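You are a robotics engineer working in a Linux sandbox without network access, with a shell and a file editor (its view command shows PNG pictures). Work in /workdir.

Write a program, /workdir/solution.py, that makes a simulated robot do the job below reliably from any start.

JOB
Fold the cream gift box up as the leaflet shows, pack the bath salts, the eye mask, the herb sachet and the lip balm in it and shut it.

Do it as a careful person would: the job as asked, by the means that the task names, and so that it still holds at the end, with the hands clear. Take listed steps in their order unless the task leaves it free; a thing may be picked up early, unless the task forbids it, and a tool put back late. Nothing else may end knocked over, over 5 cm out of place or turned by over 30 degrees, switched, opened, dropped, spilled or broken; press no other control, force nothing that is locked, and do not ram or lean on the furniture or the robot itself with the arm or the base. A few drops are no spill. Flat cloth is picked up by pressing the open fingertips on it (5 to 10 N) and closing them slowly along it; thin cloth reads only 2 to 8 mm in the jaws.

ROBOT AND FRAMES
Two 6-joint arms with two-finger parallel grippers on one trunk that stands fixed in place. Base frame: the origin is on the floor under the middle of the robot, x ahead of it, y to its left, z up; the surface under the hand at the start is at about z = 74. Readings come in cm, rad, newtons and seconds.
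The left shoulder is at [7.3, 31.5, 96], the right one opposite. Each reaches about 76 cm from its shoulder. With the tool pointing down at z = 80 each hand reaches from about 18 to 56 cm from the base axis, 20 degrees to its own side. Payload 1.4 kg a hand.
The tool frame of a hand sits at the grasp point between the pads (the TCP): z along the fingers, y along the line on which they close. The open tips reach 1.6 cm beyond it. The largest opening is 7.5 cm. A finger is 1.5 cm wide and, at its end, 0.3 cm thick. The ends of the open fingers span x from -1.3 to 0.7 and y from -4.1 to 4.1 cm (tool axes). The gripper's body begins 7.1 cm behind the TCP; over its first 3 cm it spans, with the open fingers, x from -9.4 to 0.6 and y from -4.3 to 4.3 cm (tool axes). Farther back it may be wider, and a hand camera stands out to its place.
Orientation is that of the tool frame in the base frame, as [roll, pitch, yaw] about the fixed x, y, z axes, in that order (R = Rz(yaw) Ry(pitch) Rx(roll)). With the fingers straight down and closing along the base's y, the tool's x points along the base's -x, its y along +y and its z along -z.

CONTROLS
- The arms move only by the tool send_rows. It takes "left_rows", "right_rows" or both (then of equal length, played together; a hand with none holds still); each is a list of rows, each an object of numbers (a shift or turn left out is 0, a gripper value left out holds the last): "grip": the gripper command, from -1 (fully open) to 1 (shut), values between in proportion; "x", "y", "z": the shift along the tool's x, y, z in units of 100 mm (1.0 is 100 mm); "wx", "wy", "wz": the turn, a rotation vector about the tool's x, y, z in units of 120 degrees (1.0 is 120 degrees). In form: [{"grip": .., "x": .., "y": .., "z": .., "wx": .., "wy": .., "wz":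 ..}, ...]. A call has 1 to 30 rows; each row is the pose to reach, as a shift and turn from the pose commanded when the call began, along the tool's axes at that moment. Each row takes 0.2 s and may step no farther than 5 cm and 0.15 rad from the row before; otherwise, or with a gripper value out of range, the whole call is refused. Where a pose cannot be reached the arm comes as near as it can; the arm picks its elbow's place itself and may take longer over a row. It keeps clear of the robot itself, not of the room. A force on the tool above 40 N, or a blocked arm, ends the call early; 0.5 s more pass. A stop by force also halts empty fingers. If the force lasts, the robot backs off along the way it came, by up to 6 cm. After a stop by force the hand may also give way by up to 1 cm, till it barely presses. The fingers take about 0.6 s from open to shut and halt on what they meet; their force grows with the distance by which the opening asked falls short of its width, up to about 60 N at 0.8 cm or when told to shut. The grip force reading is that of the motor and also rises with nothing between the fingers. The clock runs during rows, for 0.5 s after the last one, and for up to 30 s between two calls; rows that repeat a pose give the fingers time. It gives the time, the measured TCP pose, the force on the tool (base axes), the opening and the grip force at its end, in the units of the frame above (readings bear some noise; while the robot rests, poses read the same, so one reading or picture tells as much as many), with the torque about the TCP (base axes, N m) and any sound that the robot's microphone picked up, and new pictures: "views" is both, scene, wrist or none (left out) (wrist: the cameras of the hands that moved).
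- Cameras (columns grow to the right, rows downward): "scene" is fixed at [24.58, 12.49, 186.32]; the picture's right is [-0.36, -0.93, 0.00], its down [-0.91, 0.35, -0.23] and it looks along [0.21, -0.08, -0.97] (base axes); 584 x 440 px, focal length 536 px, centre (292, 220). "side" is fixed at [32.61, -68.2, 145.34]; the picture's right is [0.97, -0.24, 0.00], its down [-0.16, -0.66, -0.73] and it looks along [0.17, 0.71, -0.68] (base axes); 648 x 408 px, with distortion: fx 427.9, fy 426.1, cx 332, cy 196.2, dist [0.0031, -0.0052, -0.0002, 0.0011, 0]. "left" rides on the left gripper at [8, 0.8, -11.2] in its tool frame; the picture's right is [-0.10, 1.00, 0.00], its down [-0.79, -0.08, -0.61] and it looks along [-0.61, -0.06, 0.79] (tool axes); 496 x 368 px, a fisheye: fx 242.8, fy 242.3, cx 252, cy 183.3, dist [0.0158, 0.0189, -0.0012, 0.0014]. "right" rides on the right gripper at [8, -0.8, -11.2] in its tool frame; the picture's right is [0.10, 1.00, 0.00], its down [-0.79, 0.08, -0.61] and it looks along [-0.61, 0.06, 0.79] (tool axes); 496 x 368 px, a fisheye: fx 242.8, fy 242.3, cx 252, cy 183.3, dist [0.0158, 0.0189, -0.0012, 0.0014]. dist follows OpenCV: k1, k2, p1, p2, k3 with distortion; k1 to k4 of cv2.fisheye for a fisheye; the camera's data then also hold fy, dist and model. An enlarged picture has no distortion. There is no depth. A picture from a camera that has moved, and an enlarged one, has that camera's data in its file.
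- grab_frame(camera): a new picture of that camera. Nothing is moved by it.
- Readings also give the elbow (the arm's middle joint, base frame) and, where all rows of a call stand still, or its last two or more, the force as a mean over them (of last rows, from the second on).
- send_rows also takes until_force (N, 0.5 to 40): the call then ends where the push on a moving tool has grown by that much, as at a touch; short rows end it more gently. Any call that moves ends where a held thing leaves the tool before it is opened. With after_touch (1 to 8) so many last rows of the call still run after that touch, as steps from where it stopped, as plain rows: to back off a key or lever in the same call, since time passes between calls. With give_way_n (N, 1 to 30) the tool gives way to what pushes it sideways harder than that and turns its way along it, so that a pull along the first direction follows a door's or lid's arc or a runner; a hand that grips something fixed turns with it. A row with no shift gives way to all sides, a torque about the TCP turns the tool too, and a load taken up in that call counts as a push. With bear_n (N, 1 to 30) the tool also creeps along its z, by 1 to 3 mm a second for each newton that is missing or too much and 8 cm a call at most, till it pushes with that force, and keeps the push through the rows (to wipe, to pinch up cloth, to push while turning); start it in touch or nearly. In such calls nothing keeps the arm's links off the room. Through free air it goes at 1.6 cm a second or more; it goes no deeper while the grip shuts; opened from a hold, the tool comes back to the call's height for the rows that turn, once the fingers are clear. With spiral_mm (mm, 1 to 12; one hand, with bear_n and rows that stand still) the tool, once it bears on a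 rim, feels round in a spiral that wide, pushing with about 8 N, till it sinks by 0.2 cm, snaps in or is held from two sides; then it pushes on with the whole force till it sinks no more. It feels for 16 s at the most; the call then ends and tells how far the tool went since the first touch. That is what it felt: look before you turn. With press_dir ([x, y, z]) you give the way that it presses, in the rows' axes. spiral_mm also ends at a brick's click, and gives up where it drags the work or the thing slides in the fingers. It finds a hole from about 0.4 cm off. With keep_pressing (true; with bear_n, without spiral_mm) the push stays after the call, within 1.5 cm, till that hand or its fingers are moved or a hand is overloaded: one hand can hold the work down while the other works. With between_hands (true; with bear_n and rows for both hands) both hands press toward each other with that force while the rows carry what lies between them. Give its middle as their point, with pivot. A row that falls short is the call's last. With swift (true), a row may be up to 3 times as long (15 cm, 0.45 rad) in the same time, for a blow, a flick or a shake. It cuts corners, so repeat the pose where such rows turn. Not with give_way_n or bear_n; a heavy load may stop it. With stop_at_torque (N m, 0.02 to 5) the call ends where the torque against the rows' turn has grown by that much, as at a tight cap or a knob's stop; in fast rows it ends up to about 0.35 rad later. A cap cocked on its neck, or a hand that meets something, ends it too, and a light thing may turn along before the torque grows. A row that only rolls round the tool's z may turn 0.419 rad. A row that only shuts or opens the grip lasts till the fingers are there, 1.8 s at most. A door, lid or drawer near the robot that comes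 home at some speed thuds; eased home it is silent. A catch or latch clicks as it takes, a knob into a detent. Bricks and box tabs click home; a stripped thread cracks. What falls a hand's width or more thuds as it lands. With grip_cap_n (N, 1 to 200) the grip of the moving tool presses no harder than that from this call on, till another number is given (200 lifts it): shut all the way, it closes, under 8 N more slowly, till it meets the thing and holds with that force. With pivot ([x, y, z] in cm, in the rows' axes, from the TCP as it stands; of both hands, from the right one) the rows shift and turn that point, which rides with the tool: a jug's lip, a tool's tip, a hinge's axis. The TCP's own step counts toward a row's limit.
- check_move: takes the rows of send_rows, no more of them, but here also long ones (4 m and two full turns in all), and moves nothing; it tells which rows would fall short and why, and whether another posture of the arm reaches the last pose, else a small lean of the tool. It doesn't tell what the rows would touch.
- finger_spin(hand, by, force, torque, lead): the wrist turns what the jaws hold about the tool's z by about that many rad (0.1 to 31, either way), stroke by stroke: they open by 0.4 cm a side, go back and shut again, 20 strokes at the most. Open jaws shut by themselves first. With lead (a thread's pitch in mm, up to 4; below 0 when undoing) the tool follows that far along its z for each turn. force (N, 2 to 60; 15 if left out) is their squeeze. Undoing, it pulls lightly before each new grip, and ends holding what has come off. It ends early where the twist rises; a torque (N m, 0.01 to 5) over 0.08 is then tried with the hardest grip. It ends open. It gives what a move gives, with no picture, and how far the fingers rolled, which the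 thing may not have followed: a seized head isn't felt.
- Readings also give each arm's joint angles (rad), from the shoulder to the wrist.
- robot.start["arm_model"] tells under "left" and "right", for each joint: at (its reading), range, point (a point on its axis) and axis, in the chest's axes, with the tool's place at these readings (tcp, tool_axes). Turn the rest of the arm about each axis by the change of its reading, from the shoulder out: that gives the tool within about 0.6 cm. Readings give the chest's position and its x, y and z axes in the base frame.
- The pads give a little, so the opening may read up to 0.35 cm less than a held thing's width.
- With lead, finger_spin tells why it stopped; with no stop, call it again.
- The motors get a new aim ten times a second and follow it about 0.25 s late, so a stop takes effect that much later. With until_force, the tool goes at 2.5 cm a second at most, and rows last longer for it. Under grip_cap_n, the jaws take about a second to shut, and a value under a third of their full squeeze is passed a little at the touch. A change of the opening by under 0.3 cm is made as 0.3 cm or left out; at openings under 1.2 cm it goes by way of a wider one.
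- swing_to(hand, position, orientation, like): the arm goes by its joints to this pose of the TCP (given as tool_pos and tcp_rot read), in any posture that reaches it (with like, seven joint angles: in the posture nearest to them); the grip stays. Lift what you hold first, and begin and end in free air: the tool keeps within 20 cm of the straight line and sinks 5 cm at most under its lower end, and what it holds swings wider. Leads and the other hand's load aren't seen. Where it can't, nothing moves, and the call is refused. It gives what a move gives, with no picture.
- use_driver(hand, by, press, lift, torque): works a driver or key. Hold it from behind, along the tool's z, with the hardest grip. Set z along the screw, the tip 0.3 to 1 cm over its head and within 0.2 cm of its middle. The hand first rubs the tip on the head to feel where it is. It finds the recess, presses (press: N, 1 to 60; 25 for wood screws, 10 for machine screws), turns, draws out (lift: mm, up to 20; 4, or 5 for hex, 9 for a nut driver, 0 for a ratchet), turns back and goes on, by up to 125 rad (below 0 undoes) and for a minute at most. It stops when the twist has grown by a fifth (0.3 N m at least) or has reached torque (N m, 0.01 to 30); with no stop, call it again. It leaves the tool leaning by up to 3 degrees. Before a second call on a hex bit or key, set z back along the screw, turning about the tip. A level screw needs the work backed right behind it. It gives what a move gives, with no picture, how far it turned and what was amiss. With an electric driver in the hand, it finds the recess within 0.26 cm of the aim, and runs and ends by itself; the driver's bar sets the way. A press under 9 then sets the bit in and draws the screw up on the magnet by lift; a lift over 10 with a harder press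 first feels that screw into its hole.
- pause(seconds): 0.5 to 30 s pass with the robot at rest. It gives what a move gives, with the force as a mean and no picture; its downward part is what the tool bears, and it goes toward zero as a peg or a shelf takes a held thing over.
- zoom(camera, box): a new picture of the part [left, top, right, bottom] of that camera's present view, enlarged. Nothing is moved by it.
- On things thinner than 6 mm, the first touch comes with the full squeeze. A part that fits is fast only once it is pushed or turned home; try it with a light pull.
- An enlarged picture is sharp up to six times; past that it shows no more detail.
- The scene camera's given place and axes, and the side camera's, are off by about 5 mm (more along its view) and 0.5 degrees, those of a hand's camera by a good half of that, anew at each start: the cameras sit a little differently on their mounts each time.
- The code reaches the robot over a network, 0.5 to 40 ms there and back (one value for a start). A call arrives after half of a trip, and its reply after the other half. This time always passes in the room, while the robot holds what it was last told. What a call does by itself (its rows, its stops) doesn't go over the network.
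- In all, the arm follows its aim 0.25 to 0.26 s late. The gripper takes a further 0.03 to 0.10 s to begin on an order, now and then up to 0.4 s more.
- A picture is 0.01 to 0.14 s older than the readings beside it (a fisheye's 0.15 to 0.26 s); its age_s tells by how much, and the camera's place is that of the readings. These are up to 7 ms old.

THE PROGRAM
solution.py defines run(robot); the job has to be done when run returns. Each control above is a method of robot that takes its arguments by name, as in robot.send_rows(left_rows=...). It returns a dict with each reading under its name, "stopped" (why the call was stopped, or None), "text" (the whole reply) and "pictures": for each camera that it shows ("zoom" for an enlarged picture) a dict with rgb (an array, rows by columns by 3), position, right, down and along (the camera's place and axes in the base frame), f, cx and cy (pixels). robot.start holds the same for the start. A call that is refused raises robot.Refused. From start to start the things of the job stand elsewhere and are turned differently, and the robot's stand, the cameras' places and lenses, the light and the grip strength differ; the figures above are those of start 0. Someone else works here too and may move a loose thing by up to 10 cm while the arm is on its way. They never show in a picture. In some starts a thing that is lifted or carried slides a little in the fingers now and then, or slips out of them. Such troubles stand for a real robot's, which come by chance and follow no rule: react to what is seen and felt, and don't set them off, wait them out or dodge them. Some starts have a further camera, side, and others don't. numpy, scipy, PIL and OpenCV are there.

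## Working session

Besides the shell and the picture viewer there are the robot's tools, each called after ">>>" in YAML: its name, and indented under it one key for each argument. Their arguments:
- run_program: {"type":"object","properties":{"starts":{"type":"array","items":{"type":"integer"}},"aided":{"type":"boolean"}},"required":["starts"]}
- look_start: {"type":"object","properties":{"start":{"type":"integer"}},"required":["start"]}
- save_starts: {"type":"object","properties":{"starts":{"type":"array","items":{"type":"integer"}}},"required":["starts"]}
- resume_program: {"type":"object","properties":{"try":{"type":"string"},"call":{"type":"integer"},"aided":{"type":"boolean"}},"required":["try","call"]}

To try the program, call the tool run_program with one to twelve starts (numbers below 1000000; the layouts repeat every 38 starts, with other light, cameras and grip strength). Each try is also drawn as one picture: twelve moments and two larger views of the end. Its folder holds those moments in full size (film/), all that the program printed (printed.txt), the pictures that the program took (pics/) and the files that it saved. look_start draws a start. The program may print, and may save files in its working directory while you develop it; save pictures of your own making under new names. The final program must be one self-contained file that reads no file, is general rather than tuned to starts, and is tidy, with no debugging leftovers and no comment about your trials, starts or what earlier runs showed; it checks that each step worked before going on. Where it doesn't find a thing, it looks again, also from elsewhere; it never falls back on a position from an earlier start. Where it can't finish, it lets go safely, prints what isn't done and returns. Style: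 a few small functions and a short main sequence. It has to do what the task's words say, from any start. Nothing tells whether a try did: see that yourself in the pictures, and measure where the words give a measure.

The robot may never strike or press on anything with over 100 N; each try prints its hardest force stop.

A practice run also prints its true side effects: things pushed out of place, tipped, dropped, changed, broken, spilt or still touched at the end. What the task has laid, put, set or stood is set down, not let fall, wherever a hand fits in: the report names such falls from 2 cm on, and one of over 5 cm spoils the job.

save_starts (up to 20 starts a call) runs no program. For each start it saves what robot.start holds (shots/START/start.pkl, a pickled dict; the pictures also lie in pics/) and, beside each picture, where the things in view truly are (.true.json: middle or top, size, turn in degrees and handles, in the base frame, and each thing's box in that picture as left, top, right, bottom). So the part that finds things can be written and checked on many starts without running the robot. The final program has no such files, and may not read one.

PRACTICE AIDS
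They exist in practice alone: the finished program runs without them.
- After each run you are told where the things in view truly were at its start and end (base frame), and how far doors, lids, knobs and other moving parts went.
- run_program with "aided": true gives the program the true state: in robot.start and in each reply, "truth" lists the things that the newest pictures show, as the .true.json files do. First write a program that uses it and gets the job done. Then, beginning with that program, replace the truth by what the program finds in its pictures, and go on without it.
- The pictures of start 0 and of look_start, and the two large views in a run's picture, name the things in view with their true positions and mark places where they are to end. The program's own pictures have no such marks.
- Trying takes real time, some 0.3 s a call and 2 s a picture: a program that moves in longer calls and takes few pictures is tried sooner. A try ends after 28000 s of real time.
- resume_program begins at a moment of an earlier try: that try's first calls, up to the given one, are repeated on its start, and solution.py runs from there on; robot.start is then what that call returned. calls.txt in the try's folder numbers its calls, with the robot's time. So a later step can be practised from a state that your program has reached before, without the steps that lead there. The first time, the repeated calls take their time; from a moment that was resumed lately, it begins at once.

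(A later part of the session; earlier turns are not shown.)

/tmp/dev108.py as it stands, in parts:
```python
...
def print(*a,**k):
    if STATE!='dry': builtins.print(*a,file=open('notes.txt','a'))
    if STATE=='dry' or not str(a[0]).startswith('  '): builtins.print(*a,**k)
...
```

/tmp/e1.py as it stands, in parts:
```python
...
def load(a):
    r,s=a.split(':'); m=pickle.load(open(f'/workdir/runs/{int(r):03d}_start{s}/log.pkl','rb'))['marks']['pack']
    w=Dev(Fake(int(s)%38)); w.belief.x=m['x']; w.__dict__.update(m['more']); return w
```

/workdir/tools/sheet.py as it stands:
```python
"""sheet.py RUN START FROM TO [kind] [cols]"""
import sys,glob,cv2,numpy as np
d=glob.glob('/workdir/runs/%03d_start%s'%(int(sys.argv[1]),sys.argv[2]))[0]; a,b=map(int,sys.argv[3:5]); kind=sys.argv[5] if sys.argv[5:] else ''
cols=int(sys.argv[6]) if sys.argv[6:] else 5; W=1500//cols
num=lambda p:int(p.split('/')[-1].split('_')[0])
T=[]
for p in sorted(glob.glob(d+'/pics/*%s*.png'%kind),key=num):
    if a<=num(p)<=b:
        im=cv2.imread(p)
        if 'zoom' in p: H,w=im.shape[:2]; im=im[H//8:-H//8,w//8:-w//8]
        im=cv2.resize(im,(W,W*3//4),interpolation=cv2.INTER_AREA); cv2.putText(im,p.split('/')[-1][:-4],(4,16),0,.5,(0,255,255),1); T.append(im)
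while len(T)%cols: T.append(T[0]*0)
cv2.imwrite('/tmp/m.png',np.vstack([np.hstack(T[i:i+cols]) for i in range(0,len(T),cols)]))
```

View /workdir/runs/133_start2026/film.png

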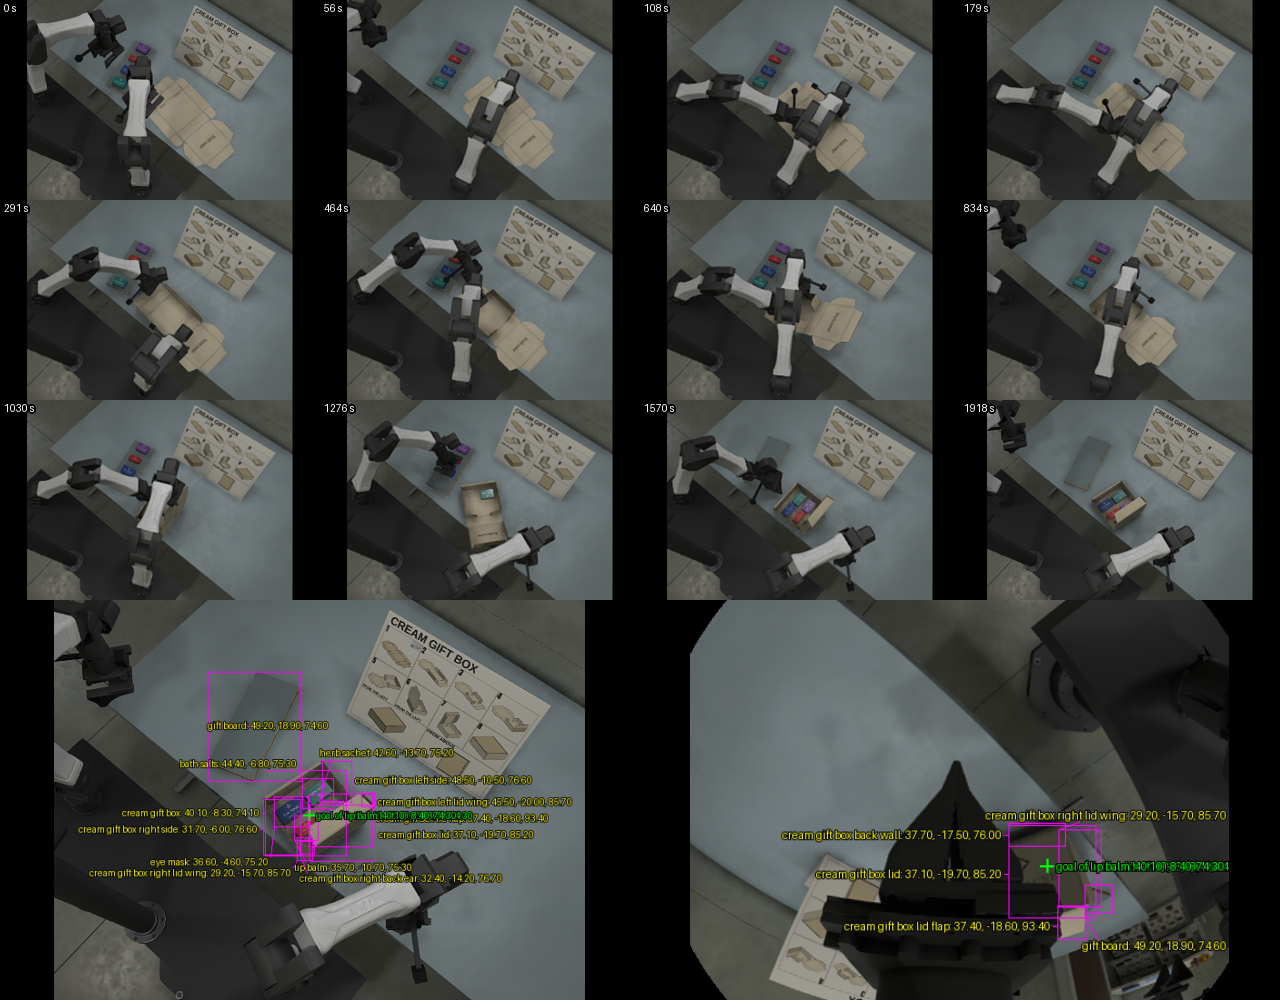

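```bash
cd /workdir; python3 tools/sheet.py 133 2026 850 1141 zoom 5
```

```text
(no output)
```

View /tmp/m.png

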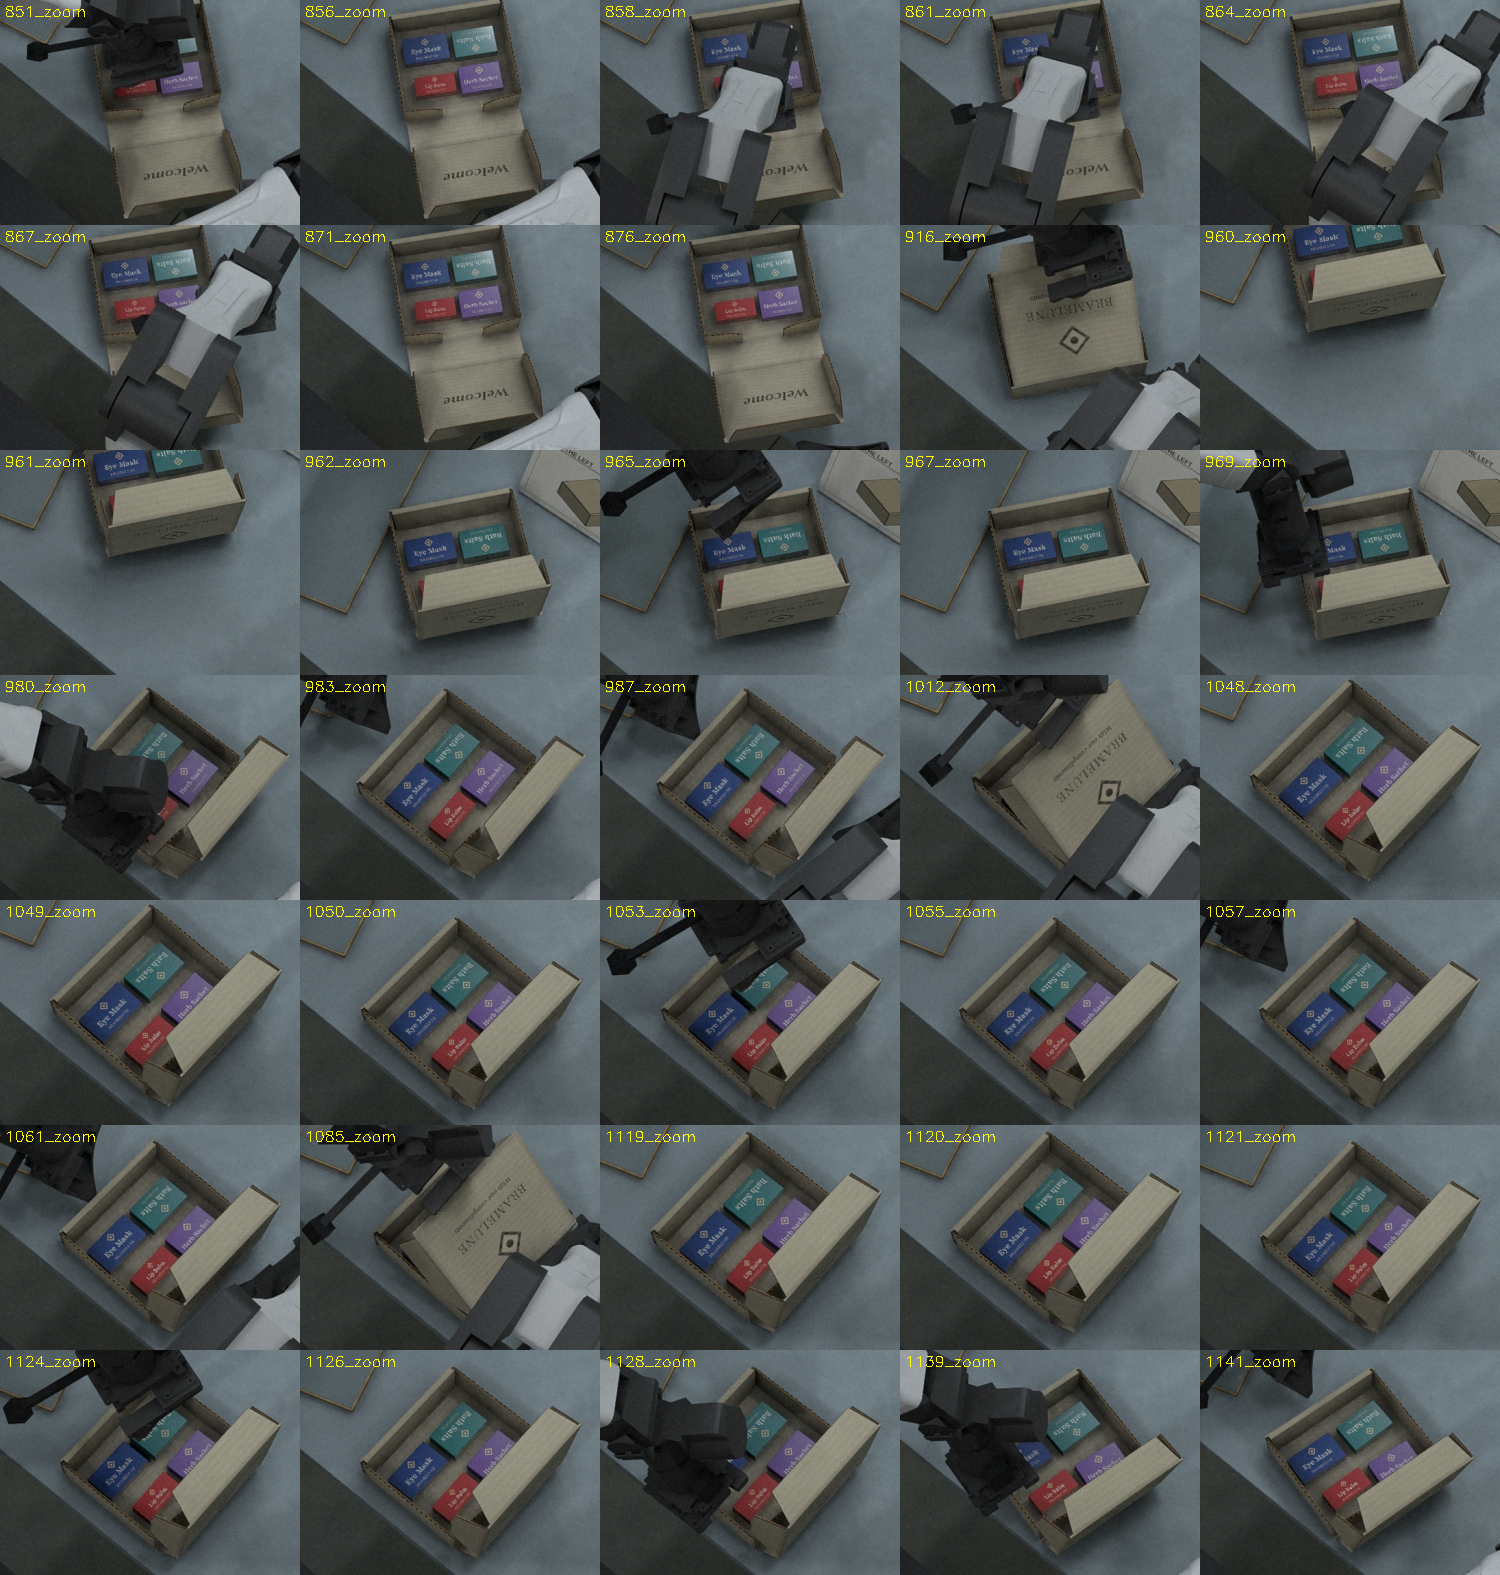

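```bash
cd /workdir; ls runs/133_start2027/pics | grep zoom.png | sort -n | tr '\n' ' ' | sed 's/_zoom.png//g'; cat src/fold.py
```

```text
008 012 017 024 028 033 039 051 056 065 078 102 133 139 151 155 163 193 199 205 220 222 227 234 247 249 255 267 270 277 290 292 298 304 319 321 326 332 350 352 355 363 379 385 397 400 402 413 417 423 440 443 446 453 494 497 499 501 503 510 558 561 563 565 568 579 582 589 638 641 643 645 647 654 704 708 710 712 714 721 771 774 776 778 780 788 838 841 843 845 847 854 906 909 911 913 915 923 974 977 979 981 983 990 1039 1042 1044 1046 1047 1050 1052 1054 1068 1071 1073 1084 1086 1088 1099 1101 1103 1118 1120 1122 1133 1135 1136 1139 1141 1143 1156 1158 1161 1172 1174 1176 1189 1191 1193 1204 1206 1209 1222 1224 1225 1228 1230 1232 1244 1246 1248 1255 1304 1307 1309 1311 1313 1320 1371 1374 1376 1378 1380 1391 1394 1401 1449 1452 1454 1456 1458 1465 1515 1518 1520 1522 1524 1531 1580 1583 1585 1587 1589 1596 1643 1646 1649 1651 1653 1660 1709 1712 1714 1716 1718 1725 1773 1776 1778 1780 1782 1789 1839 1842 1844 1846 

# ---------------------------------------------------------------- folding by pushing

Flap = namedtuple("Flap", "shares out end spots force")
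FLAPS = {   # how a bend is shared among its creases, the way out, its free end, places along that, the push against it (N)
    "side+": Flap({"side+": 1.0}, np.array([1, 0, 0]), 13.5, (-3, 0, 3), 11.0),
    "side-": Flap({"side-": 1.0}, np.array([-1, 0, 0]), 13.5, (-3, 0, 3), 11.0),
    "front": Flap({"front": 0.62, "top": 0.2, "inner": 0.18}, np.array([0, -1, 0]), 18.08, (0,), 5.0),
}
# Where the box is best placed for each part of the work: x, y and its turn.
FOR_WALLS, FOR_WINGS, FOR_LID = (37, -12, 175), (42, -9, 140), (38, -10, 165)
FOR_PACKING, FOR_SHUTTING = (35, -4, 160), (38, -10, 180)
OVERHANG_FROM = 27  # with the table's edge so far off, the near side can stick out over it
TAPER = 14.0        # degrees between a finger's back and the tool's axis
OVERBEND = 140      # a little past the most that a crease bends; only so it stays near a right angle
HEEL = np.array([-10.4, 0, -7.9])      # the corner of the gripper's body, from the fingertips
ATTEMPTS = 9
SIDES, BACK_EARS = ("side+", "side-"), ("back ear+", "back ear-")
WALL_SPOTS = (0, -1, 3)     # where a side wall is held; nearer the front, a finger would unlatch the inner wall
LATCHED = {"front": 90, "top": 77, "inner": 102, "front ear+": 90, "front ear-": 90, "side+": 88.5, "side-": 88.5}
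UNLATCHED = {"front": 52, "top": 40, "inner": 72}
CREEP = 4.0         # seconds for which a bend is held


def stages(*stops, by):
    """Evenly spaced rows of numbers through the stops; none changes by more than `by` at a time."""
    rows = [np.array(stops[0], float)]
    for a, b in zip(stops, stops[1:]):
        rows += list(np.linspace(a, b, int(np.abs(np.subtract(b, a)).max() / by) + 2)[1:])
    return rows


def crease_moment(angle, rest):
    """N cm that a crease takes at an angle, coming from the one at which it rests."""
    return 0.55 * np.clip(angle - rest, 0, 0.36 * angle + 6.4)


def flap_step(flap, option, now, angles, roll, depth, squeeze=0.0):
    """Shut fingers, rolled inward, with their back on a flap's free end and their tips `depth` past it."""
    spot, camera, pitch = option
    along, last = cross(flap.out, UP), list(flap.shares)[-1]
    panel = folded(angles)[last]
    axes = panel[:3, :3] @ np.column_stack([along, flap.out, UP])
    R = turn(along, roll) @ turn(flap.out, pitch) @ frame(-UP, camera * along)
    down = turn(along, roll + TAPER) @ -UP
    past = down if down @ axes[:, 2] < 0 else -axes[:, 1]
    tip = carry(panel, flap.end * flap.out + spot * along) + depth * past + 0.2 * turn(along, roll) @ flap.out
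    return Step(rigid(R, tip), 0.0, angles, axes, crease_moment(angles[last], now[last]) / 4.0, squeeze)


def bend(flap, angles):
    return sum(angles[name] for name in flap.shares)


def bent(flap, now, total):
    """A flap's angles when it is bent on from the present ones to that total."""
    return {name: now[name] + share * (total - bend(flap, now)) for name, share in flap.shares.items()}


def end_height(flap, angles):
    return carry(folded(angles)[list(flap.shares)[-1]], flap.end * flap.out)[2]


def prise_steps(flap, option, now):
    """A flap that lies flat rises by friction on its edge, so long as the finger's back overhangs it."""
    rows = stages((0, 0), (22, 15), (35, 18), by=3.3)
    return [flap_step(flap, option, now, bent(flap, now, a), roll, 0, flap.force) for a, roll in rows]


def side_steps(flap, option, now, depth):
    start = bend(flap, now)
    squeeze = np.interp(start, (15, 35), (8.0, 2.0))
    rows = stages((start, -10, depth, squeeze), (max(45, start + 5), -10, depth, 0.75 * squeeze), by=7)[:-1]
    rows += stages(rows.pop(), (max(75, start + 8), 0, 1.3, 2.0), (90, 0, 1.6, 0.0), (OVERBEND, 0, 1.4, 0.0), by=12)
    steps = [flap_step(flap, option, now, bent(flap, now, a), *more) for a, *more in rows]
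    return steps + [steps[-1]._replace(load=steps[-1].load + 2)]


def front_steps(flap, option, now, depth):
    first = np.clip(end_height(flap, now) - 1.0, depth, 2.4)
    rows = stages((now["front"], 1, -12, first, 4.0), (max(48, now["front"] + 5), 6, -12, (first + depth) / 2, 2.0), (84, 8, -15, 1.3, 0.0), by=10)
    return [flap_step(flap, option, now, dict(front=front, top=top, inner=top), *more) for front, top, *more in rows]


def roll_steps(flap, option, now, depth):
    """One of the open fingers leads the inner wall high over the ears and tucks it in; the other stands the front wall up and backs it."""
    start, steps = min(bend(flap, now), 150), []
    stops = ((start, now["front"], 2, 2.0, np.interp(start, (105, 150), (-15, -58)), 4.8),
             (150, min(72, now["front"] + max(134 - start, 0)), 3, 1.8, -58, 4.8), (153, 74, 3, 1.8, -57, 3.9),
             (162, 85, 3, 1.8, -47, 3.9), (174, 86, 4, 1.6, -35, 3.9), (197, 85, 8, 1.6, -15, 3.9), (236, 85, 30, 1.6, 0, 3.9))
    for a, front, top, depth, roll, width in stages(*stops, by=12):
        step = flap_step(flap, option, now, dict(front=front, top=top, inner=a - front - top), roll, depth)
        step = step._replace(pose=shifted(step.pose, turn(cross(flap.out, UP), roll) @ flap.out * width / 2), width=width)
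        if a > 178:
            steps.append(step._replace(axes=-np.eye(3), load=np.interp(a, (160, 200, 230), (2, 6, 8))))
        else:
            steps.append(step._replace(axes=turn([-1, 0, 0], front) @ np.diag([-1, -1, 1]), load=min((front - now["front"]) / 18, 3.0),
                                       squeeze=np.interp(a, (160, 175), (0.3, 1.8))))
    R, x = steps[-1].pose[:3, :3], steps[-1].pose[0, 3]
    return steps + [Step(rigid(R, [x, -7.45, z - (R @ HEEL)[2]]), 1.05, LATCHED) for z in (5.15, 10.0)]


def flap_options(flap):
    return [((pitch / 25) ** 2 + abs(spot) / 40, (spot, camera, pitch))
            for spot, camera, pitch in product(flap.spots, (1, -1), (0, -12, 12, -24, 24, -33, 33))]


def engage(work, arm, step):
    """Brings the fingertips to a flap's end, by way of the table if they belong on it. Returns how far off they read."""
    out = work.turned(unit(cross(UP, step.axes[:, 0])))
    travel(work, arm, shifted(work.belief.box @ step.pose, 1.2 * out + 1.2 * UP), step.width)
    aim(work, arm)
    start, down = work.belief.box @ step.pose, np.zeros(3)
    if step.pose[2, 3] > 0.3 or work.on_table(step.pose[:3, 3]) < 0:
        arm.move(shifted(start, 1.0 * out), pace=0.5)
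        arm.settle(0.2)
    else:
        down = -4 * UP
        arm.move(shifted(start, 0.9 * out - 0.2 * UP), pace=0.3, push=down / 2)
        start[2, 3] = arm.pose[2, 3]
    if step.squeeze > 5:
        arm.move(start, pace=0.25, push=-5 * out + down)
        arm.follow([arm.wanted] * 4, push=-step.squeeze * out + down)
    work.note(arm, step, arm.pose[:3, 3] - (work.belief.box @ step.pose)[:3, 3])
    return np.clip(arm.pose[:3, 3] - (work.belief.box @ step.pose)[:3, 3], -0.7, 0.7) * (step.squeeze > 5)


def prise(work, arm, steps):
    """Tells whether the flap came up; the gap that it then leaves is too small to be seen."""
    lifted = sweep(work, arm, steps[1:], engage(work, arm, steps[0]))
    if lifted:
        work.robot.pause(seconds=CREEP)
    arm.shift(2.0 * work.turned(unit(cross(UP, steps[0].axes[:, 0]))), pace=0.5)
    return lifted


def push_over(work, arm, steps, back):
    """Pushes a flap along the steps, holds it there, and goes back with it till it has sprung back."""
    offset = engage(work, arm, steps[0])
    if sweep(work, arm, steps[1:], offset):
        work.robot.pause(seconds=CREEP)
        arm.move(*[shifted(work.belief.box @ step.pose, offset) for step in back], pace=1.2)
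    arm.move(at_height(arm.goal, max(TABLE + 6.5, arm.goal[2, 3] + 2.5)), pace=1.5)


def raise_side(work, arm, steps):
    work.expected = dict.fromkeys(steps[0].angles, 81)
    back = [step for step in steps[::-1] if sum(step.angles.values()) > 60]
    push_over(work, arm, steps, back + [back[-1]._replace(pose=shifted(back[-1].pose, -back[-1].axes[:, 2]))])


def raise_front(work, arm, steps):
    work.expected = {"front": 45}
    push_over(work, arm, steps, [steps[-1]._replace(pose=shifted(steps[-1].pose, [0, -5, 0]))])


def latch(work, arm, pose):
    """The gripper's body presses on the wall's top while the jaws knead the inner wall. Tells whether both tabs clicked."""
    heel, clicks = wrench(-UP, work.turned(0.8 * pose[:3, :3] @ HEEL)), arm.clicks + 2
    arm.move(work.belief.box @ pose, pace=0.12, push=10 * heel, width=(arm.width, 1.05), hold=2)
    work.expected = dict(UNLATCHED)
    for force, width in product((14, 20, 20, 22, 23, 24, 25, 26, 27, 28, 29), (0.6, 1.6)):
        if arm.clicks < clicks and np.linalg.norm(arm.lack) < 2:
            aside = work.turned([0, 1, 0])
            arm.shift(-(arm.lack @ aside) * aside * (width > 1 and force < 23), push=force * heel, width=width, hold=4)
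            work.note(arm, Step(pose, 0, LATCHED), arm.force)
    return arm.clicks >= clicks


def roll_over(work, arm, steps):
    work.expected = {"front": 48, "top": 0.7 * work.belief.angles["top"], "inner": 70}
    latched = sweep(work, arm, steps[1:-2], engage(work, arm, steps[0]), stuck=1.9) and latch(work, arm, steps[-2].pose)
    arm.follow([arm.wanted] * 4, width=max(3.0, arm.width))
    arm.move(work.belief.box @ steps[-1].pose, width=(arm.width, 6.8))
    if not latched:
        return inspect(work)
    work.expected = {}
    for name, angle in LATCHED.items():
        work.belief.assume(name, angle, 0.2)


def fold_flap(work, name, make_steps, perform, least, start=None, may_prise=False, ways=None, also=()):
    """Folds a flap up from the table, with the other hand pressing the floor down, till it stays bent by the least angle.
    start() opens a gap under it."""
    flap, failed = FLAPS[name], []
    spots = [(cross([*spot, 0], flap.out)[2] ** 2 / 8 + (spot @ flap.out[:2] - 2) ** 2 / 60, spot) for spot in FLOOR]

    def gap(option):
        """The room under the flap's end; a fingertip can't stand on the table close to its edge."""
        height, behind = end_height(flap, work.belief.angles), work.on_table(flap.end * flap.out + option[0] * cross(flap.out, UP))
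        return 1.3 if behind < -2.0 else min(height, 1.3) if behind > 2.0 or height > 0.8 else -1.0

    @lru_cache(None)
    def keys(option, room):
        now = work.belief.angles
        steps = make_steps(flap, option, now if room > 0.3 else bent(flap, now, 10), max(room, 0.8))
        first = steps[0] if room > 0.3 else prise_steps(flap, option, now)[0]
        lifted = [] if room > 0.3 else prise_steps(flap, option, now)[-1:]
        return steps[-1:] + steps[-3::-3] + [first, first._replace(pose=shifted(first.pose, 1.2 * (flap.out + UP)))] + lifted

    def plan():
        options = [(cost + failed.count(option), option) for cost, option in ways or flap_options(flap) if gap(option) > (-1 if may_prise else 0.3)]
        return share_out(work, options, lambda option: keys(option, gap(option)), (*flap.shares, *also), partial(choose_pin, spots))

    for attempt in range(ATTEMPTS):
        if bend(flap, work.belief.angles) > least - attempt:
            return
        if start:
            start()
        keys.cache_clear()
        arm, option, pin = with_room(work, FOR_WALLS, plan)
        pin_down(work, arm.partner, pin)
        brace(work, 0.5 * flap.force * flap.out)
        if gap(option) > 0.3:
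            perform(work, arm, make_steps(flap, option, work.belief.angles, gap(option)))
            look(work, arm)
        elif prise(work, arm, prise_steps(flap, option, work.belief.angles)):
            work.belief.assume(name, 9.0, 0.2)
            continue
        failed.append(option)
        if work.belief.angles[name] < 22:
            work.belief.assume(name, 0.0, 0.2)
    raise Trouble(f"the {name} doesn't stay up")


def rolled(roll, pitch, camera):
    return turn([1, 0, 0], roll) @ turn([0, 1, 0], pitch) @ frame(-UP, [camera, 0, 0])


def nudge_steps(name, now, option):
    """Shut fingers come down behind a back ear, push it inward, and rise again."""
    point = [np.sign(PANELS[name][3][0][0]) * 11.8, 11.2, -0.3]
    return [Step(rigid(rolled(*option), carry(folded({**now, name: angle})[name], point) + up * UP), 0.0, {name: max(angle, now[name])})
            for angle, up in ((50, 3.0), (50, 0.2), (75, 0), (92, 0), (106, 0), (84, 0), (78, 3.0))]


def square_ears(work):
    """Nudges the back ears inward unless they are seen to stand square; one that sticks out blocks the back wall."""
    options = [(((roll + 10) / 25) ** 2 + (pitch / 30) ** 2, (roll, pitch, camera))
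               for roll, pitch, camera in product((-10, 5, -25), (0, 15, -15, 30, -30), (1, -1))]
    if work.belief.angles["back"] > 30:
        return
    let_go(work)
    withdraw(work)
    work.expected = dict.fromkeys(BACK_EARS, 74)
    look(work)
    for name in BACK_EARS:
        if work.belief.angles[name] < 78 or work.caution:
            cost, arm, option, _ = share_out(work, options, partial(nudge_steps, name, work.belief.angles), (name,), None)
            if cost < UNFIT:
                steps = nudge_steps(name, work.belief.angles, option)
                travel(work, arm, work.belief.box @ steps[0].pose, 0)
                aim(work, arm)
                arm.move(*[work.belief.box @ step.pose for step in steps], pace=0.6)
                work.belief.assume(name, 82, 3.0)
                work.belief.doubt("box", [0.7, 0.7, 0, 0.04])
                locate(work, [box_view(work), hand_view(work, arm)])


# ---------------------------------------------------------------- folding by gripping and turning

def grip_step(name, angles, middle, approach, camera, width=0.0):
    """Jaws on a panel's two faces: they come along `approach` and are centred on a point of the blank."""
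    R = frame(approach, camera * cross(UP, approach))
    return Step(folded(angles)[name] @ rigid(R, np.array([*middle, CARD / 2]) + R @ [0.9, 0, 1.3]), width, angles)


def wall_hold(name, angle, spot, slant, camera):
    s = PANELS[name][2][0]
    return grip_step(name, {name: angle}, (s * 11.8, spot), turn(UP, slant) @ [-s, 0, 0], camera)


def drawn_back(step):
    return step._replace(pose=step.pose @ rigid(np.eye(3), -3.8 * UP), width=max(step.width, 2.5))


def twist_steps(name, now, middle, approach, camera, early, *stops, lifts=(0, 0, 0)):
    """Open jaws come over a panel, turned `early` degrees ahead of it, shut, take it through the stops and leave it.
    lifts: the upward force (N) at each stop."""
    start = {key: now[key] for key in stops[-1]}
    over = grip_step(name, start, middle, approach, camera, 3.0 + early / 10)
    ahead = grip_step(name, {**start, name: start[name] + early}, middle, approach, camera)
    pad = rigid(np.eye(3), [-0.9, 0, -1.3])
    over = over._replace(pose=rigid(ahead.pose[:3, :3], (over.pose @ pad)[:3, 3]) @ inverse(pad))
    rows = stages(*[[lift, *(stop[key] for key in start)] for lift, stop in zip((0, *lifts), (ahead.angles, *stops))], by=7)
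    steps = [grip_step(name, dict(zip(start, row)), middle, approach, camera)._replace(load=lift) for lift, *row in rows]
    return [drawn_back(over), over, *steps, drawn_back(steps[-1])]


def rest_after(angle):
    return 0.64 * (angle - 12)


def peaks(steps, names):
    """The steps at which these creases are bent most."""
    return sorted({int(np.argmax([step.angles[name] for step in steps])) for name in names})


def twist(work, arm, names, steps):
    """Plays such steps, and waits where a crease is bent most."""
    travel(work, arm, work.belief.box @ steps[0].pose, steps[0].width)
    aim(work, arm)
    work.expected = steps[0].angles
    poses, reached = [work.belief.box @ step.pose for step in steps], 2
    arm.move(poses[0])
    arm.settle(0.2)
    arm.move(poses[1], pace=1.2)
    arm.move(poses[2], pace=0.5, width=(steps[1].width, 0), hold=3)
    work.note(arm, steps[2], np.zeros(3))
    for peak in peaks(steps, names):
        arm.move(*poses[reached + 1:peak + 1], pace=2.0, push=steps[peak].load * UP)
        work.robot.pause(seconds=CREEP)
        work.note(arm, steps[peak], np.zeros(3))
        reached = peak
    work.expected = {**steps[-1].angles, **{name: 0.9 * rest_after(max(step.angles[name] for step in steps)) for name in names}}
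    if steps[0].base == "floor":
        arm.move(*poses[reached + 1:-1], pace=2.0)
    else:
        arm.move(*poses[reached + 1:-2], pace=2.0)
        ways = [work.turned(turn(UP, by) @ [*PANELS[steps[0].base][2], 0.2]) * far for far, by in product((2.5, 1.0), (0, -40, 40, -80, 80))]
        let_go(work, ways, [arm_balls(arm.hand, joints_for(arm.hand, pose), steps[-1].width) for pose in poses[-2:]])
        arm.move(poses[-2], pace=1.0)
    arm.grip(steps[-1].width, hold=1)
    arm.move(poses[-1], pace=1.5)


def fold_by_twist(work, names, options, make_steps, touching, spots, liked, least, sagging=()):
    """Bends creases till the first stays at the least angle. spots: where the other hand may press the card down."""
    @lru_cache(None)
    def keys(option):
        steps = make_steps(work.belief.angles, *option)
        return [steps[k] for k in (*peaks(steps, names), 0, 1, -1, *range(4, max(peaks(steps, names)) - 1, 3))]

    for attempt in range(5):
        if work.belief.angles[names[0]] > least - 2 * attempt:
            return
        keys.cache_clear()
        arm, option, pin = with_room(work, liked, lambda: share_out(work, options, keys, touching, spots and partial(choose_pin, spots)))
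        pin_down(work, arm.partner, pin) if spots else stand_back(work, arm.partner)
        twist(work, arm, names, make_steps(work.belief.angles, *option))
        work.expected.update(sagging)
        look(work, arm, away=True)
    raise Trouble(f"the {names[0]} doesn't stay folded")


def fold_ear(work, name):
    side, (s, e) = PANELS[name][0], np.sign(PANELS[name][3][0])

    def make_steps(now, camera, early, slant, end):
        return twist_steps(name, now, (s * 12.0, e * 11.1), turn(UP, slant) @ [-s, 0, 0], camera, early,
                           {side: 87, name: now[name] + early + 10}, {side: 87, name: end}, {side: 84, name: rest_after(end) + 4})

    options = [((early / 35) ** 2 + (slant / 20) ** 2 + (155 - end) / 10, (camera, early, slant, end)) for camera, early, slant, end
               in product((1, -1), (0, 15, 30, 42), (0, -10, 10, -20, 20), (155, 145, 115))
               if rest_after(end) > work.belief.angles[name] + 5]
    spots = [(0.0, spot) for spot in [*product((-4, 0, 4), (-4, 4)), (0, 0), *product((-4, 0, 4), (-15.5, 17, 23))]]
    fold_by_twist(work, [name], options, make_steps, (name, side), spots, FOR_WALLS, 79)


def crease_front(work):
    """Turns the inner wall over while the front wall leans out; a mere push would bend the front wall too far."""
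    def make_steps(now, camera, spot, slant, front, end):
        return twist_steps("inner", now, (spot, -16.7), turn(UP, slant) @ [0, 1, 0], camera, 10,
                           {"front": front, "top": 10, "inner": end}, {"front": 42, "top": 2, "inner": rest_after(end)}, lifts=(-5, 0))

    options = [((slant / 30) ** 2 + abs(spot) / 20 + (118 - end) / 12 + (35 - front) / 30, (camera, spot, slant, front, end))
               for camera, spot, slant, front, end in product((1, -1), (0, -2, 2), (0, -15, 15, -30, 30), (35, 22, 12), (118, 110, 100))]
    fold_by_twist(work, ["inner"], options, make_steps, ("inner", "top"), None, FOR_WALLS, 50)


def raise_back(work):
    """Lifts the lid by its far end, which starts its crease, and then pulls the back wall upright."""
    def make_steps(now, camera, early, spot, slant):
        return twist_steps("flap", now, (spot, 30.6), turn(UP, slant) @ [0, -1, 0], camera, early, {"back": 22, "lid": 66, "flap": 12},
                           {"back": 88, "lid": 10, "flap": 0}, {"back": 42, "lid": 24, "flap": 10}, lifts=(0, 8, 0))

    options = [(((early - 30) / 25) ** 2 + (slant / 30) ** 2 + abs(spot) / 20, (camera, early, spot, slant))
               for camera, early, spot, slant in product((1, -1), (0, 20, 30, 42), (0, -3, 3), (0, -15, 15, -30, 30))]
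    spots = [((5 - spot[1]) / 8, spot) for spot in FLOOR]
    fold_by_twist(work, ["back", "lid"], options, make_steps, ("flap", "lid"), spots, FOR_LID, 30)


def fold_wing(work, name):
    """A wing passes inside the side wall only if it stands square. The tuck flap gives way to the hand."""
    s = np.sign(PANELS[name][2][0])

    def make_steps(now, early, slant):
        held = {"back": now["back"], "lid": now["lid"]}
        return twist_steps(name, now, (s * 11.8, 25.1), turn(UP, -s * slant) @ [0, -1, 0], -s, early,
                           {**held, "flap": -30, name: 155}, {**held, "flap": 0, name: 92})

    options = [((early / 35) ** 2 + ((slant - 26) / 15) ** 2, (early, slant)) for early, slant in product((0, 15, 30, 42), (20, 27, 38))]
    fold_by_twist(work, [name], options, make_steps, (name, "lid", "flap"), ON_FLOOR, FOR_WINGS, 83)


def fold_tuck(work):
    """The flap is left with some spring; that is what holds the lid shut."""
    def make_steps(now, camera, early, spot, slant, back):
        return twist_steps("flap", now, (spot, 30.6), turn(UP, slant) @ [0, -1, 0], camera, early,
                           {"back": back, "lid": back - 18, "flap": 115}, {"back": back + 14, "lid": back, "flap": rest_after(115)})

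    options = [((early / 35) ** 2 + (slant / 30) ** 2 + abs(spot) / 20 + (25 - back) / 5, (camera, early, spot, slant, back))
               for camera, early, spot, slant, back in product((1, -1), (0, 25), (0, -3, 3), (0, -15, 15, -30, 30), (25, 20, 15))]
    fold_by_twist(work, ["flap"], options, make_steps, ("flap", "lid"), ON_FLOOR, FOR_LID, 48, {"back": 18, "lid": 27})


def tip_floor(work, name, walls):
    """Starts a wall's crease: one hand presses that wall down, the other lifts the floor by a side that is up."""
    at, out = (np.array([*v, 0.0]) for v in PANELS[name][1:3])

    def make_steps(now, wall, spot, slant, camera, end):
        hold = wall_hold(wall, now[wall], spot, slant, camera)
        steps = [hold._replace(pose=inverse(folded({name: a})[name]) @ hold.pose, angles={wall: now[wall], name: a}, base=name)
                 for a, in stages((0,), (end,), (rest_after(end),), by=5)]
        return [drawn_back(steps[0]._replace(width=3.5)), steps[0]._replace(width=3.5), *steps, steps[0], drawn_back(steps[0])]

    options = [(abs(spot) / 10 + (slant / 30) ** 2 + (42 - end) / 10, (wall, spot, slant, camera, end))
               for wall, spot, slant, camera, end in product(walls, WALL_SPOTS, (0, -15, 15, -30, 30), (1, -1), (42, 33))]
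    spots = [(abs(along) / 10, (at + 2 * out + along * cross(UP, out))[:2]) for along in (-5, -2.5, 0, 2.5, 5)]
    fold_by_twist(work, [name], options, make_steps, (name, *walls), spots, FOR_WALLS, 9)


# ---------------------------------------------------------------- the leaflet's steps

def fold_sides(work):
    far, near = SIDES if work.turned([1, 0, 0])[0] > 0 else SIDES[::-1]
    fold_flap(work, far, side_steps, raise_side, 74, may_prise=True)
    if work.edge > OVERHANG_FROM:
        with suppress(NoRoom):
            return fold_flap(work, near, side_steps, raise_side, 74)
    fold_flap(work, near, side_steps, raise_side, 74, partial(tip_floor, work, near, [far]))


def fold_ears(work):
    for name in ("back ear+", "back ear-", "front ear-", "front ear+"):
        fold_ear(work, name)


def fold_front(work):
    fold_flap(work, "front", front_steps, raise_front, 38, partial(tip_floor, work, "front", SIDES))


def roll_front(work):
    """The back wall's crease is started before the tabs go in, as tipping the floor could shake them loose."""
    ways = [(cost + 0.5 * (camera > 0), (spot * camera, camera, -pitch * camera)) for (cost, pitch), spot, camera in product(((0, 25), (1, 20)), (5, 4, 6.3), (1, -1))]
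    crease_front(work)
    with suppress(NoRoom):
        tip_floor(work, "back", SIDES)
    fold_flap(work, "front", roll_steps, roll_over, 262, ways=ways, also=("front ear+", "front ear-"))


def fold_back(work):
    if work.belief.angles["back"] < 6:
        tip_floor(work, "back", SIDES)
    square_ears(work)
    raise_back(work)


def fold_lid(work):
    fold_wing(work, "wing+")
    fold_wing(work, "wing-")
    fold_tuck(work)


def check_front(work):
    """Rolls the front wall over again if its tabs have come out."""
    if bend(FLAPS["front"], work.belief.angles) < 245:
        work.expected = {"front": 70}
        inspect(work)
    if work.belief.angles["front"] < 75:
        work.expected = dict(UNLATCHED)
        inspect(work)
        roll_front(work)
```

```bash
cd /workdir; python3 tools/sheet.py 133 2027 440 780 zoom 6; cat src/watch.py
```

```text
# ---------------------------------------------------------------- keeping track by the cameras

STANCES = (((0, 0, 14), 140, 15, 160, OPEN), ((4, 2, 7), 120, 35, 120, 0), ((-5, 2, 7), 70, 20, 70, 0))


def seen(work, pic, arm=None):
    blockers = np.vstack([arm_balls(each.hand, each.q + work.belief[each.hand], each.width) for each in work.arms])
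    return View(work.belief, pic, arm, blockers, work.tints.get(arm and arm.hand, 0.0), work.edge)


def hand_view(work, arm):
    work.belief.stray(arm.hand)
    return seen(work, work.robot.grab_frame(camera=arm.hand)["pictures"][arm.hand], arm)


def box_view(work):
    """The scene camera's picture, enlarged round the box."""
    pic, points = work.scene, carry(work.belief.box, work.card())
    middle, size = (points.min(0) + points.max(0)) / 2, 2 * np.array([pic["cx"], pic["cy"]])
    part = size * min(1.0, (np.ptp(points, axis=0).max() / 2 + 26) * pic["f"] / np.linalg.norm(middle - pic["position"]) / size[1])
    corner = np.clip(pixels(pic, carry(inverse(camera_pose(pic)), middle)) - part / 2, 0, size - part)
    return seen(work, work.robot.zoom(camera="scene", box=[int(v) for v in (*corner, *(corner + part))])["pictures"]["zoom"])


def locate(work, views, least=0.0):
    """Fits the box to pictures, and searches the first one if it isn't where it was. Returns how far it has moved;
    that is infinite if it isn't found, or less than the least share of its outline is."""
    belief = work.belief
    belief.doubt("box", [0.2, 0.2, 0, 0.015])
    (x, y, _, yaw), was, before = belief["box"], belief.box, (belief.x.copy(), belief.P.copy())
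    views = [view for view in views if len(outlines(view)[0]) > 15] or views
    shares = [fit_box(view) for view in views]
    for enough, near, turns in ((0.85, np.arange(-3, 4), (-6, 0, 6)), (0.65, np.arange(-12, 13, 2), range(-30, 31, 10))):
        if np.mean(shares) < enough:
            so_far, (belief.x, belief.P) = (shares, belief.x, belief.P), map(np.copy, before)
            belief.assume("box", find_box(views[0], x + near, y + near, np.degrees(yaw) + turns), [1.0, 1.0, 0.05, 0.06])
            shares = [fit_box(view) for view in views]
            if np.mean(shares) < np.mean(so_far[0]) + 0.1:
                shares, belief.x, belief.P = so_far
    return np.dot(apart(was, belief.box), (1, 12)) if shares[0] > 0.3 and np.mean(shares) > least else np.inf


def aim(work, arm):
    """Corrects where a hand is taken to be beside the box, by a picture from where it stands."""
    if locate(work, [box_view(work), hand_view(work, arm)], 0.53) > 2.5:
        raise Trouble("the box isn't as it was left")


def read_box(work, views):
    """Tells whether the box is found. The front wall's top is too narrow to be read."""
    work.belief.doubt("creases", [0.8 * (name != "top") for name in CREASES])
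    for name, angle in work.expected.items():
        work.belief.assume(name, angle, 0.2 if name == "top" else 10.0)
    moved = locate(work, views)
    doubtful = {"front" if name == "top" else name for name, support in zip(CREASES, sum(view.support for view in views)) if support < -10}
    amiss = {name: work.belief.angles[name] for name in doubtful}
    likely = {name: angle for name, angle in {**(amiss if moved < np.inf else {}), **work.expected}.items() if name != "top"}
    if likely:
        read_creases(work.belief, views, likely)
        moved = locate(work, views)
    return moved < np.inf


def look(work, arm=None, away=False):
    """Finds where the box is, and how far the creases that were worked on, or are amiss, have come.
    The arm's camera helps; then that arm may go away, out of the scene camera's view."""
    views = [hand_view(work, arm)] if arm else []
    if away:
        read_box(work, [box_view(work), *views])
        park(work, arm)
    if not read_box(work, [box_view(work), *views]):
        raise Trouble("the box isn't where it was")
    work.expected = {}


def hover(work, arm, spot, towards, tilt, camera, width):
    """Brings a hand over the box, or as near to that as it can come."""
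    def cost(pose, budget):
        panels = work.panels({})
        return awkward(work, arm.hand, joints_for(arm.hand, pose), OPEN, panels)[0] + 3 * closeness(hand_balls(pose, OPEN), panels, WIDE_GAP)

    side = SIDE[arm.hand]
    places = np.linspace(work.belief["box"][:3] + np.multiply(spot, [1, side, 1]), [29, side * 28, TABLE + 15], 13)
    pose, _ = cheapest([(k / 3 + up / 6, rigid(lean(side * towards, tilt, side * camera), place + up * UP))
                        for (k, place), up in product(enumerate(places), (0, 5, 10))], cost)
    travel(work, arm, pose, width)


def inspect(work):
    """A look with both hands out of the way, helped by the camera of the one that gets over the box best."""
    withdraw(work)
    if not read_box(work, [box_view(work)]):
        seek_box(work, table_views(work))
    lid_up = work.belief.angles["back"] + work.belief.angles["lid"] > 30
    arm = max(work.arms, key=lambda arm: SIDE[arm.hand] * carry(work.belief.box, [0, -25 * lid_up, 0])[1])
    with suppress(Trouble):
        hover(work, arm, *STANCES[0])
        look(work, arm, away=True)


def calibrate(work, arm):
    """Three pictures of the flat blank tell the joints' offsets and the hand camera's place."""
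    for stance in STANCES:
        hover(work, arm, *stance)
        work.robot.pause(seconds=0.5)
        view = hand_view(work, arm)
        fit_fingertips(view)
        locate(work, [box_view(work), view])
    park(work, arm)


def table_views(work):
    """Pictures of the table: the scene camera's, then the hands' from one place after another."""
    withdraw(work)
    yield seen(work, work.robot.grab_frame(camera="scene")["pictures"]["scene"])
    for arm, (x, y, camera) in product(work.arms, ((33, 22, 180), (40, 30, 135), (30, 0, 150))):
        with suppress(Trouble):
            travel(work, arm, rigid(lean(180, 10, SIDE[arm.hand] * camera), [x, SIDE[arm.hand] * y, TABLE + 20]), OPEN)
        yield hand_view(work, arm)


def seek_box(work, views):
    belief = work.belief
    for view in views:
        before = belief.x.copy(), belief.P.copy()
        belief.assume("box", find_box(view, work.edge + np.arange(3, 40, 3), range(-45, 25, 3), range(0, 360, 15)), SPREAD["box"])
        if fit_box(view) > 0.5:
            return
        belief.x, belief.P = before
    raise Trouble("the box isn't to be found")


def see_gifts(work, view, names):
    """Notes the places of these gifts, and returns those that the picture doesn't show."""
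    found = {name: find_gift(view, name, work.ground) for name in names}
    work.gifts.update({name: place for name, place in found.items() if place is not None})
    return [name for name in names if found[name] is None]


def seek_gifts(work, names):
    for view in table_views(work):
        names = see_gifts(work, view, names)
        if not names:
            return
    raise Trouble(f"the {names[0]} isn't to be found")


def see_gift(work, view, name):
    """Brings a gift's place up to date, and tells how far off it was."""
    was, place = work.gifts[name], find_gift(view, name, work.ground)
    if place is None:
        seek_gifts(work, [name])
        return np.inf
    work.gifts[name] = np.array([*place[:3], was[3] + (place[3] - was[3] + np.pi / 2) % np.pi - np.pi / 2])
    return np.linalg.norm((work.gifts[name] - was) * [1, 1, 1, 3])


def survey(work):
    """Finds the table's edge and colour, the leaflet and the blank in the pictures from the start."""
    pictures = work.robot.start["pictures"]
    work.scene = pictures["scene"]
    work.edge = table_edge(seen(work, work.scene))
    for arm in (None, *work.arms):
        work.tints[arm and arm.hand] = table_tint(seen(work, pictures[arm.hand if arm else "scene"], arm), work.edge)
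    view = seen(work, work.scene)
    work.things = find_leaflet(view, work.edge)
    seek_box(work, chain([view], table_views(work)))


def get_ready(work):
    for arm in work.arms:
        park(work, arm)
    for arm in work.arms:
        calibrate(work, arm)
    seek_gifts(work, list(GIFTS))
    row = np.array(list(work.gifts.values()))[:, :2]
    along = np.linalg.svd(row - row.mean(0))[2][0]
    work.board = placed([*row.mean(0), TABLE, np.arctan2(-along[0], along[1])])
    balls = carry(work.board, plane(np.linspace(-4.5, 4.5, 4), np.linspace(-13, 13, 11), BOARD[2]).reshape(-1, 3))
    work.things = np.vstack([work.things, np.pad(balls, ((0, 0), (0, 1)), constant_values=2.0)])
```

View /tmp/m.png

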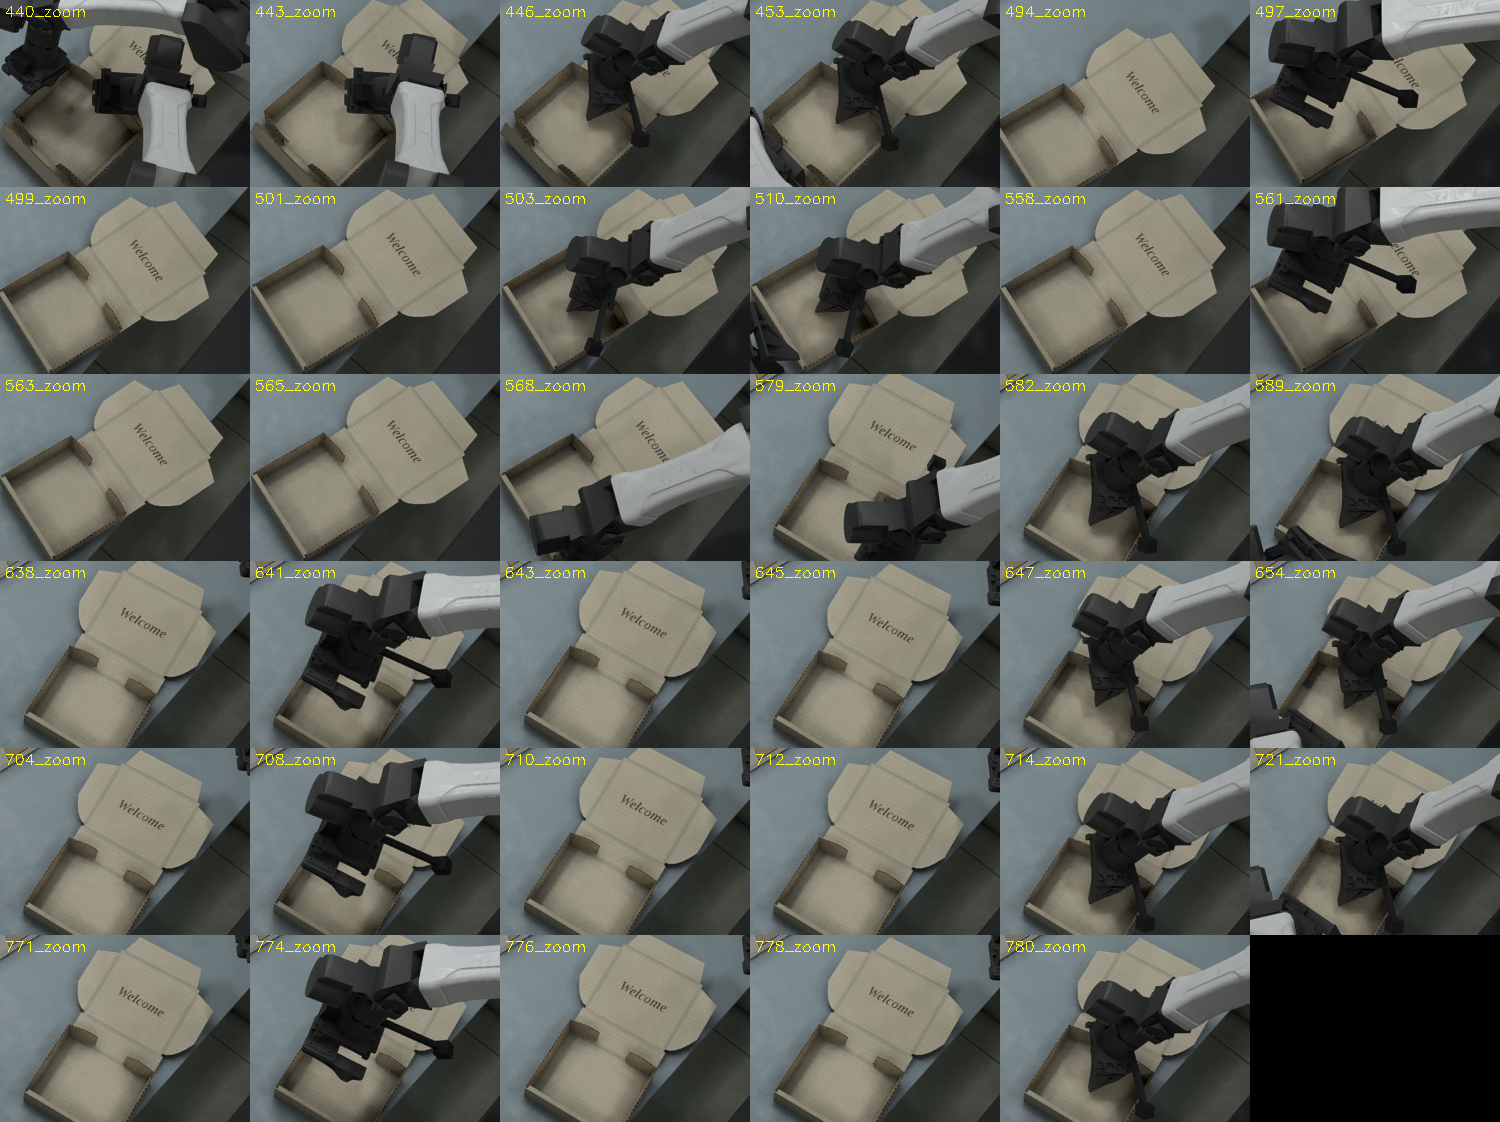

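```bash
cd /workdir; sed -n 452,495p runs/133_start2027/calls.txt | awk '{printf "%s:%s ", $1, $2}'; echo; cat > tools/clicks.py <<'EOF'
import pickle,glob,sys,collections
C=collections.Counter(); odd=[]
for run in sys.argv[1:]:
  for d in sorted(glob.glob('runs/%03d_*'%int(run))):
    try: L=pickle.load(open(d+'/log.pkl','rb'))['log']
    except Exception: continue
    H=[(r['n'],r['heard']) for r in L if r.get('heard')]
    import re
    key=tuple(re.sub(r'[\d.]+','#',h) for n,h in H); C[key]+=1
    if sum(h.count('click') for n,h in H)!=2: odd.append((d,H))
for k,v in C.most_common(): print(v,k)
for o in odd: print(o)
EOF
python3 tools/clicks.py 96 97 98 99 100 102 103 104 105 107 108 127 130 | cut -c1-300
```

```text
452:790.6 453:790.6 454:792.0 455:793.9 456:795.0 457:795.9 458:800.3 459:800.3 460:800.3 461:801.7 462:802.4 463:803.6 464:805.2 465:806.3 466:807.4 467:809.0 468:810.5 469:811.4 470:812.4 471:813.3 472:814.2 473:818.9 474:820.4 475:821.9 476:823.5 477:825.0 478:826.7 479:828.2 480:829.7 481:831.2 482:833.2 483:835.0 484:836.5 485:838.2 486:839.7 487:841.4 488:842.9 489:844.6 490:846.2 491:847.9 492:849.4 493:851.1 494:852.6 495:854.4 
93 ('click, click',)
2 ('click, click', 'thud')
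2 ('click, click', 'thud, thud')
2 ('click, click', 'click, click')
1 ()
1 ('click, click', 'thud, thud, thud')
1 ('click, click', 'crack')
('runs/100_start71', [])
('runs/103_start381', [(478, 'click, click'), (775, 'click, click')])
('runs/104_start393', [(461, 'click, click'), (619, 'click, click')])
```

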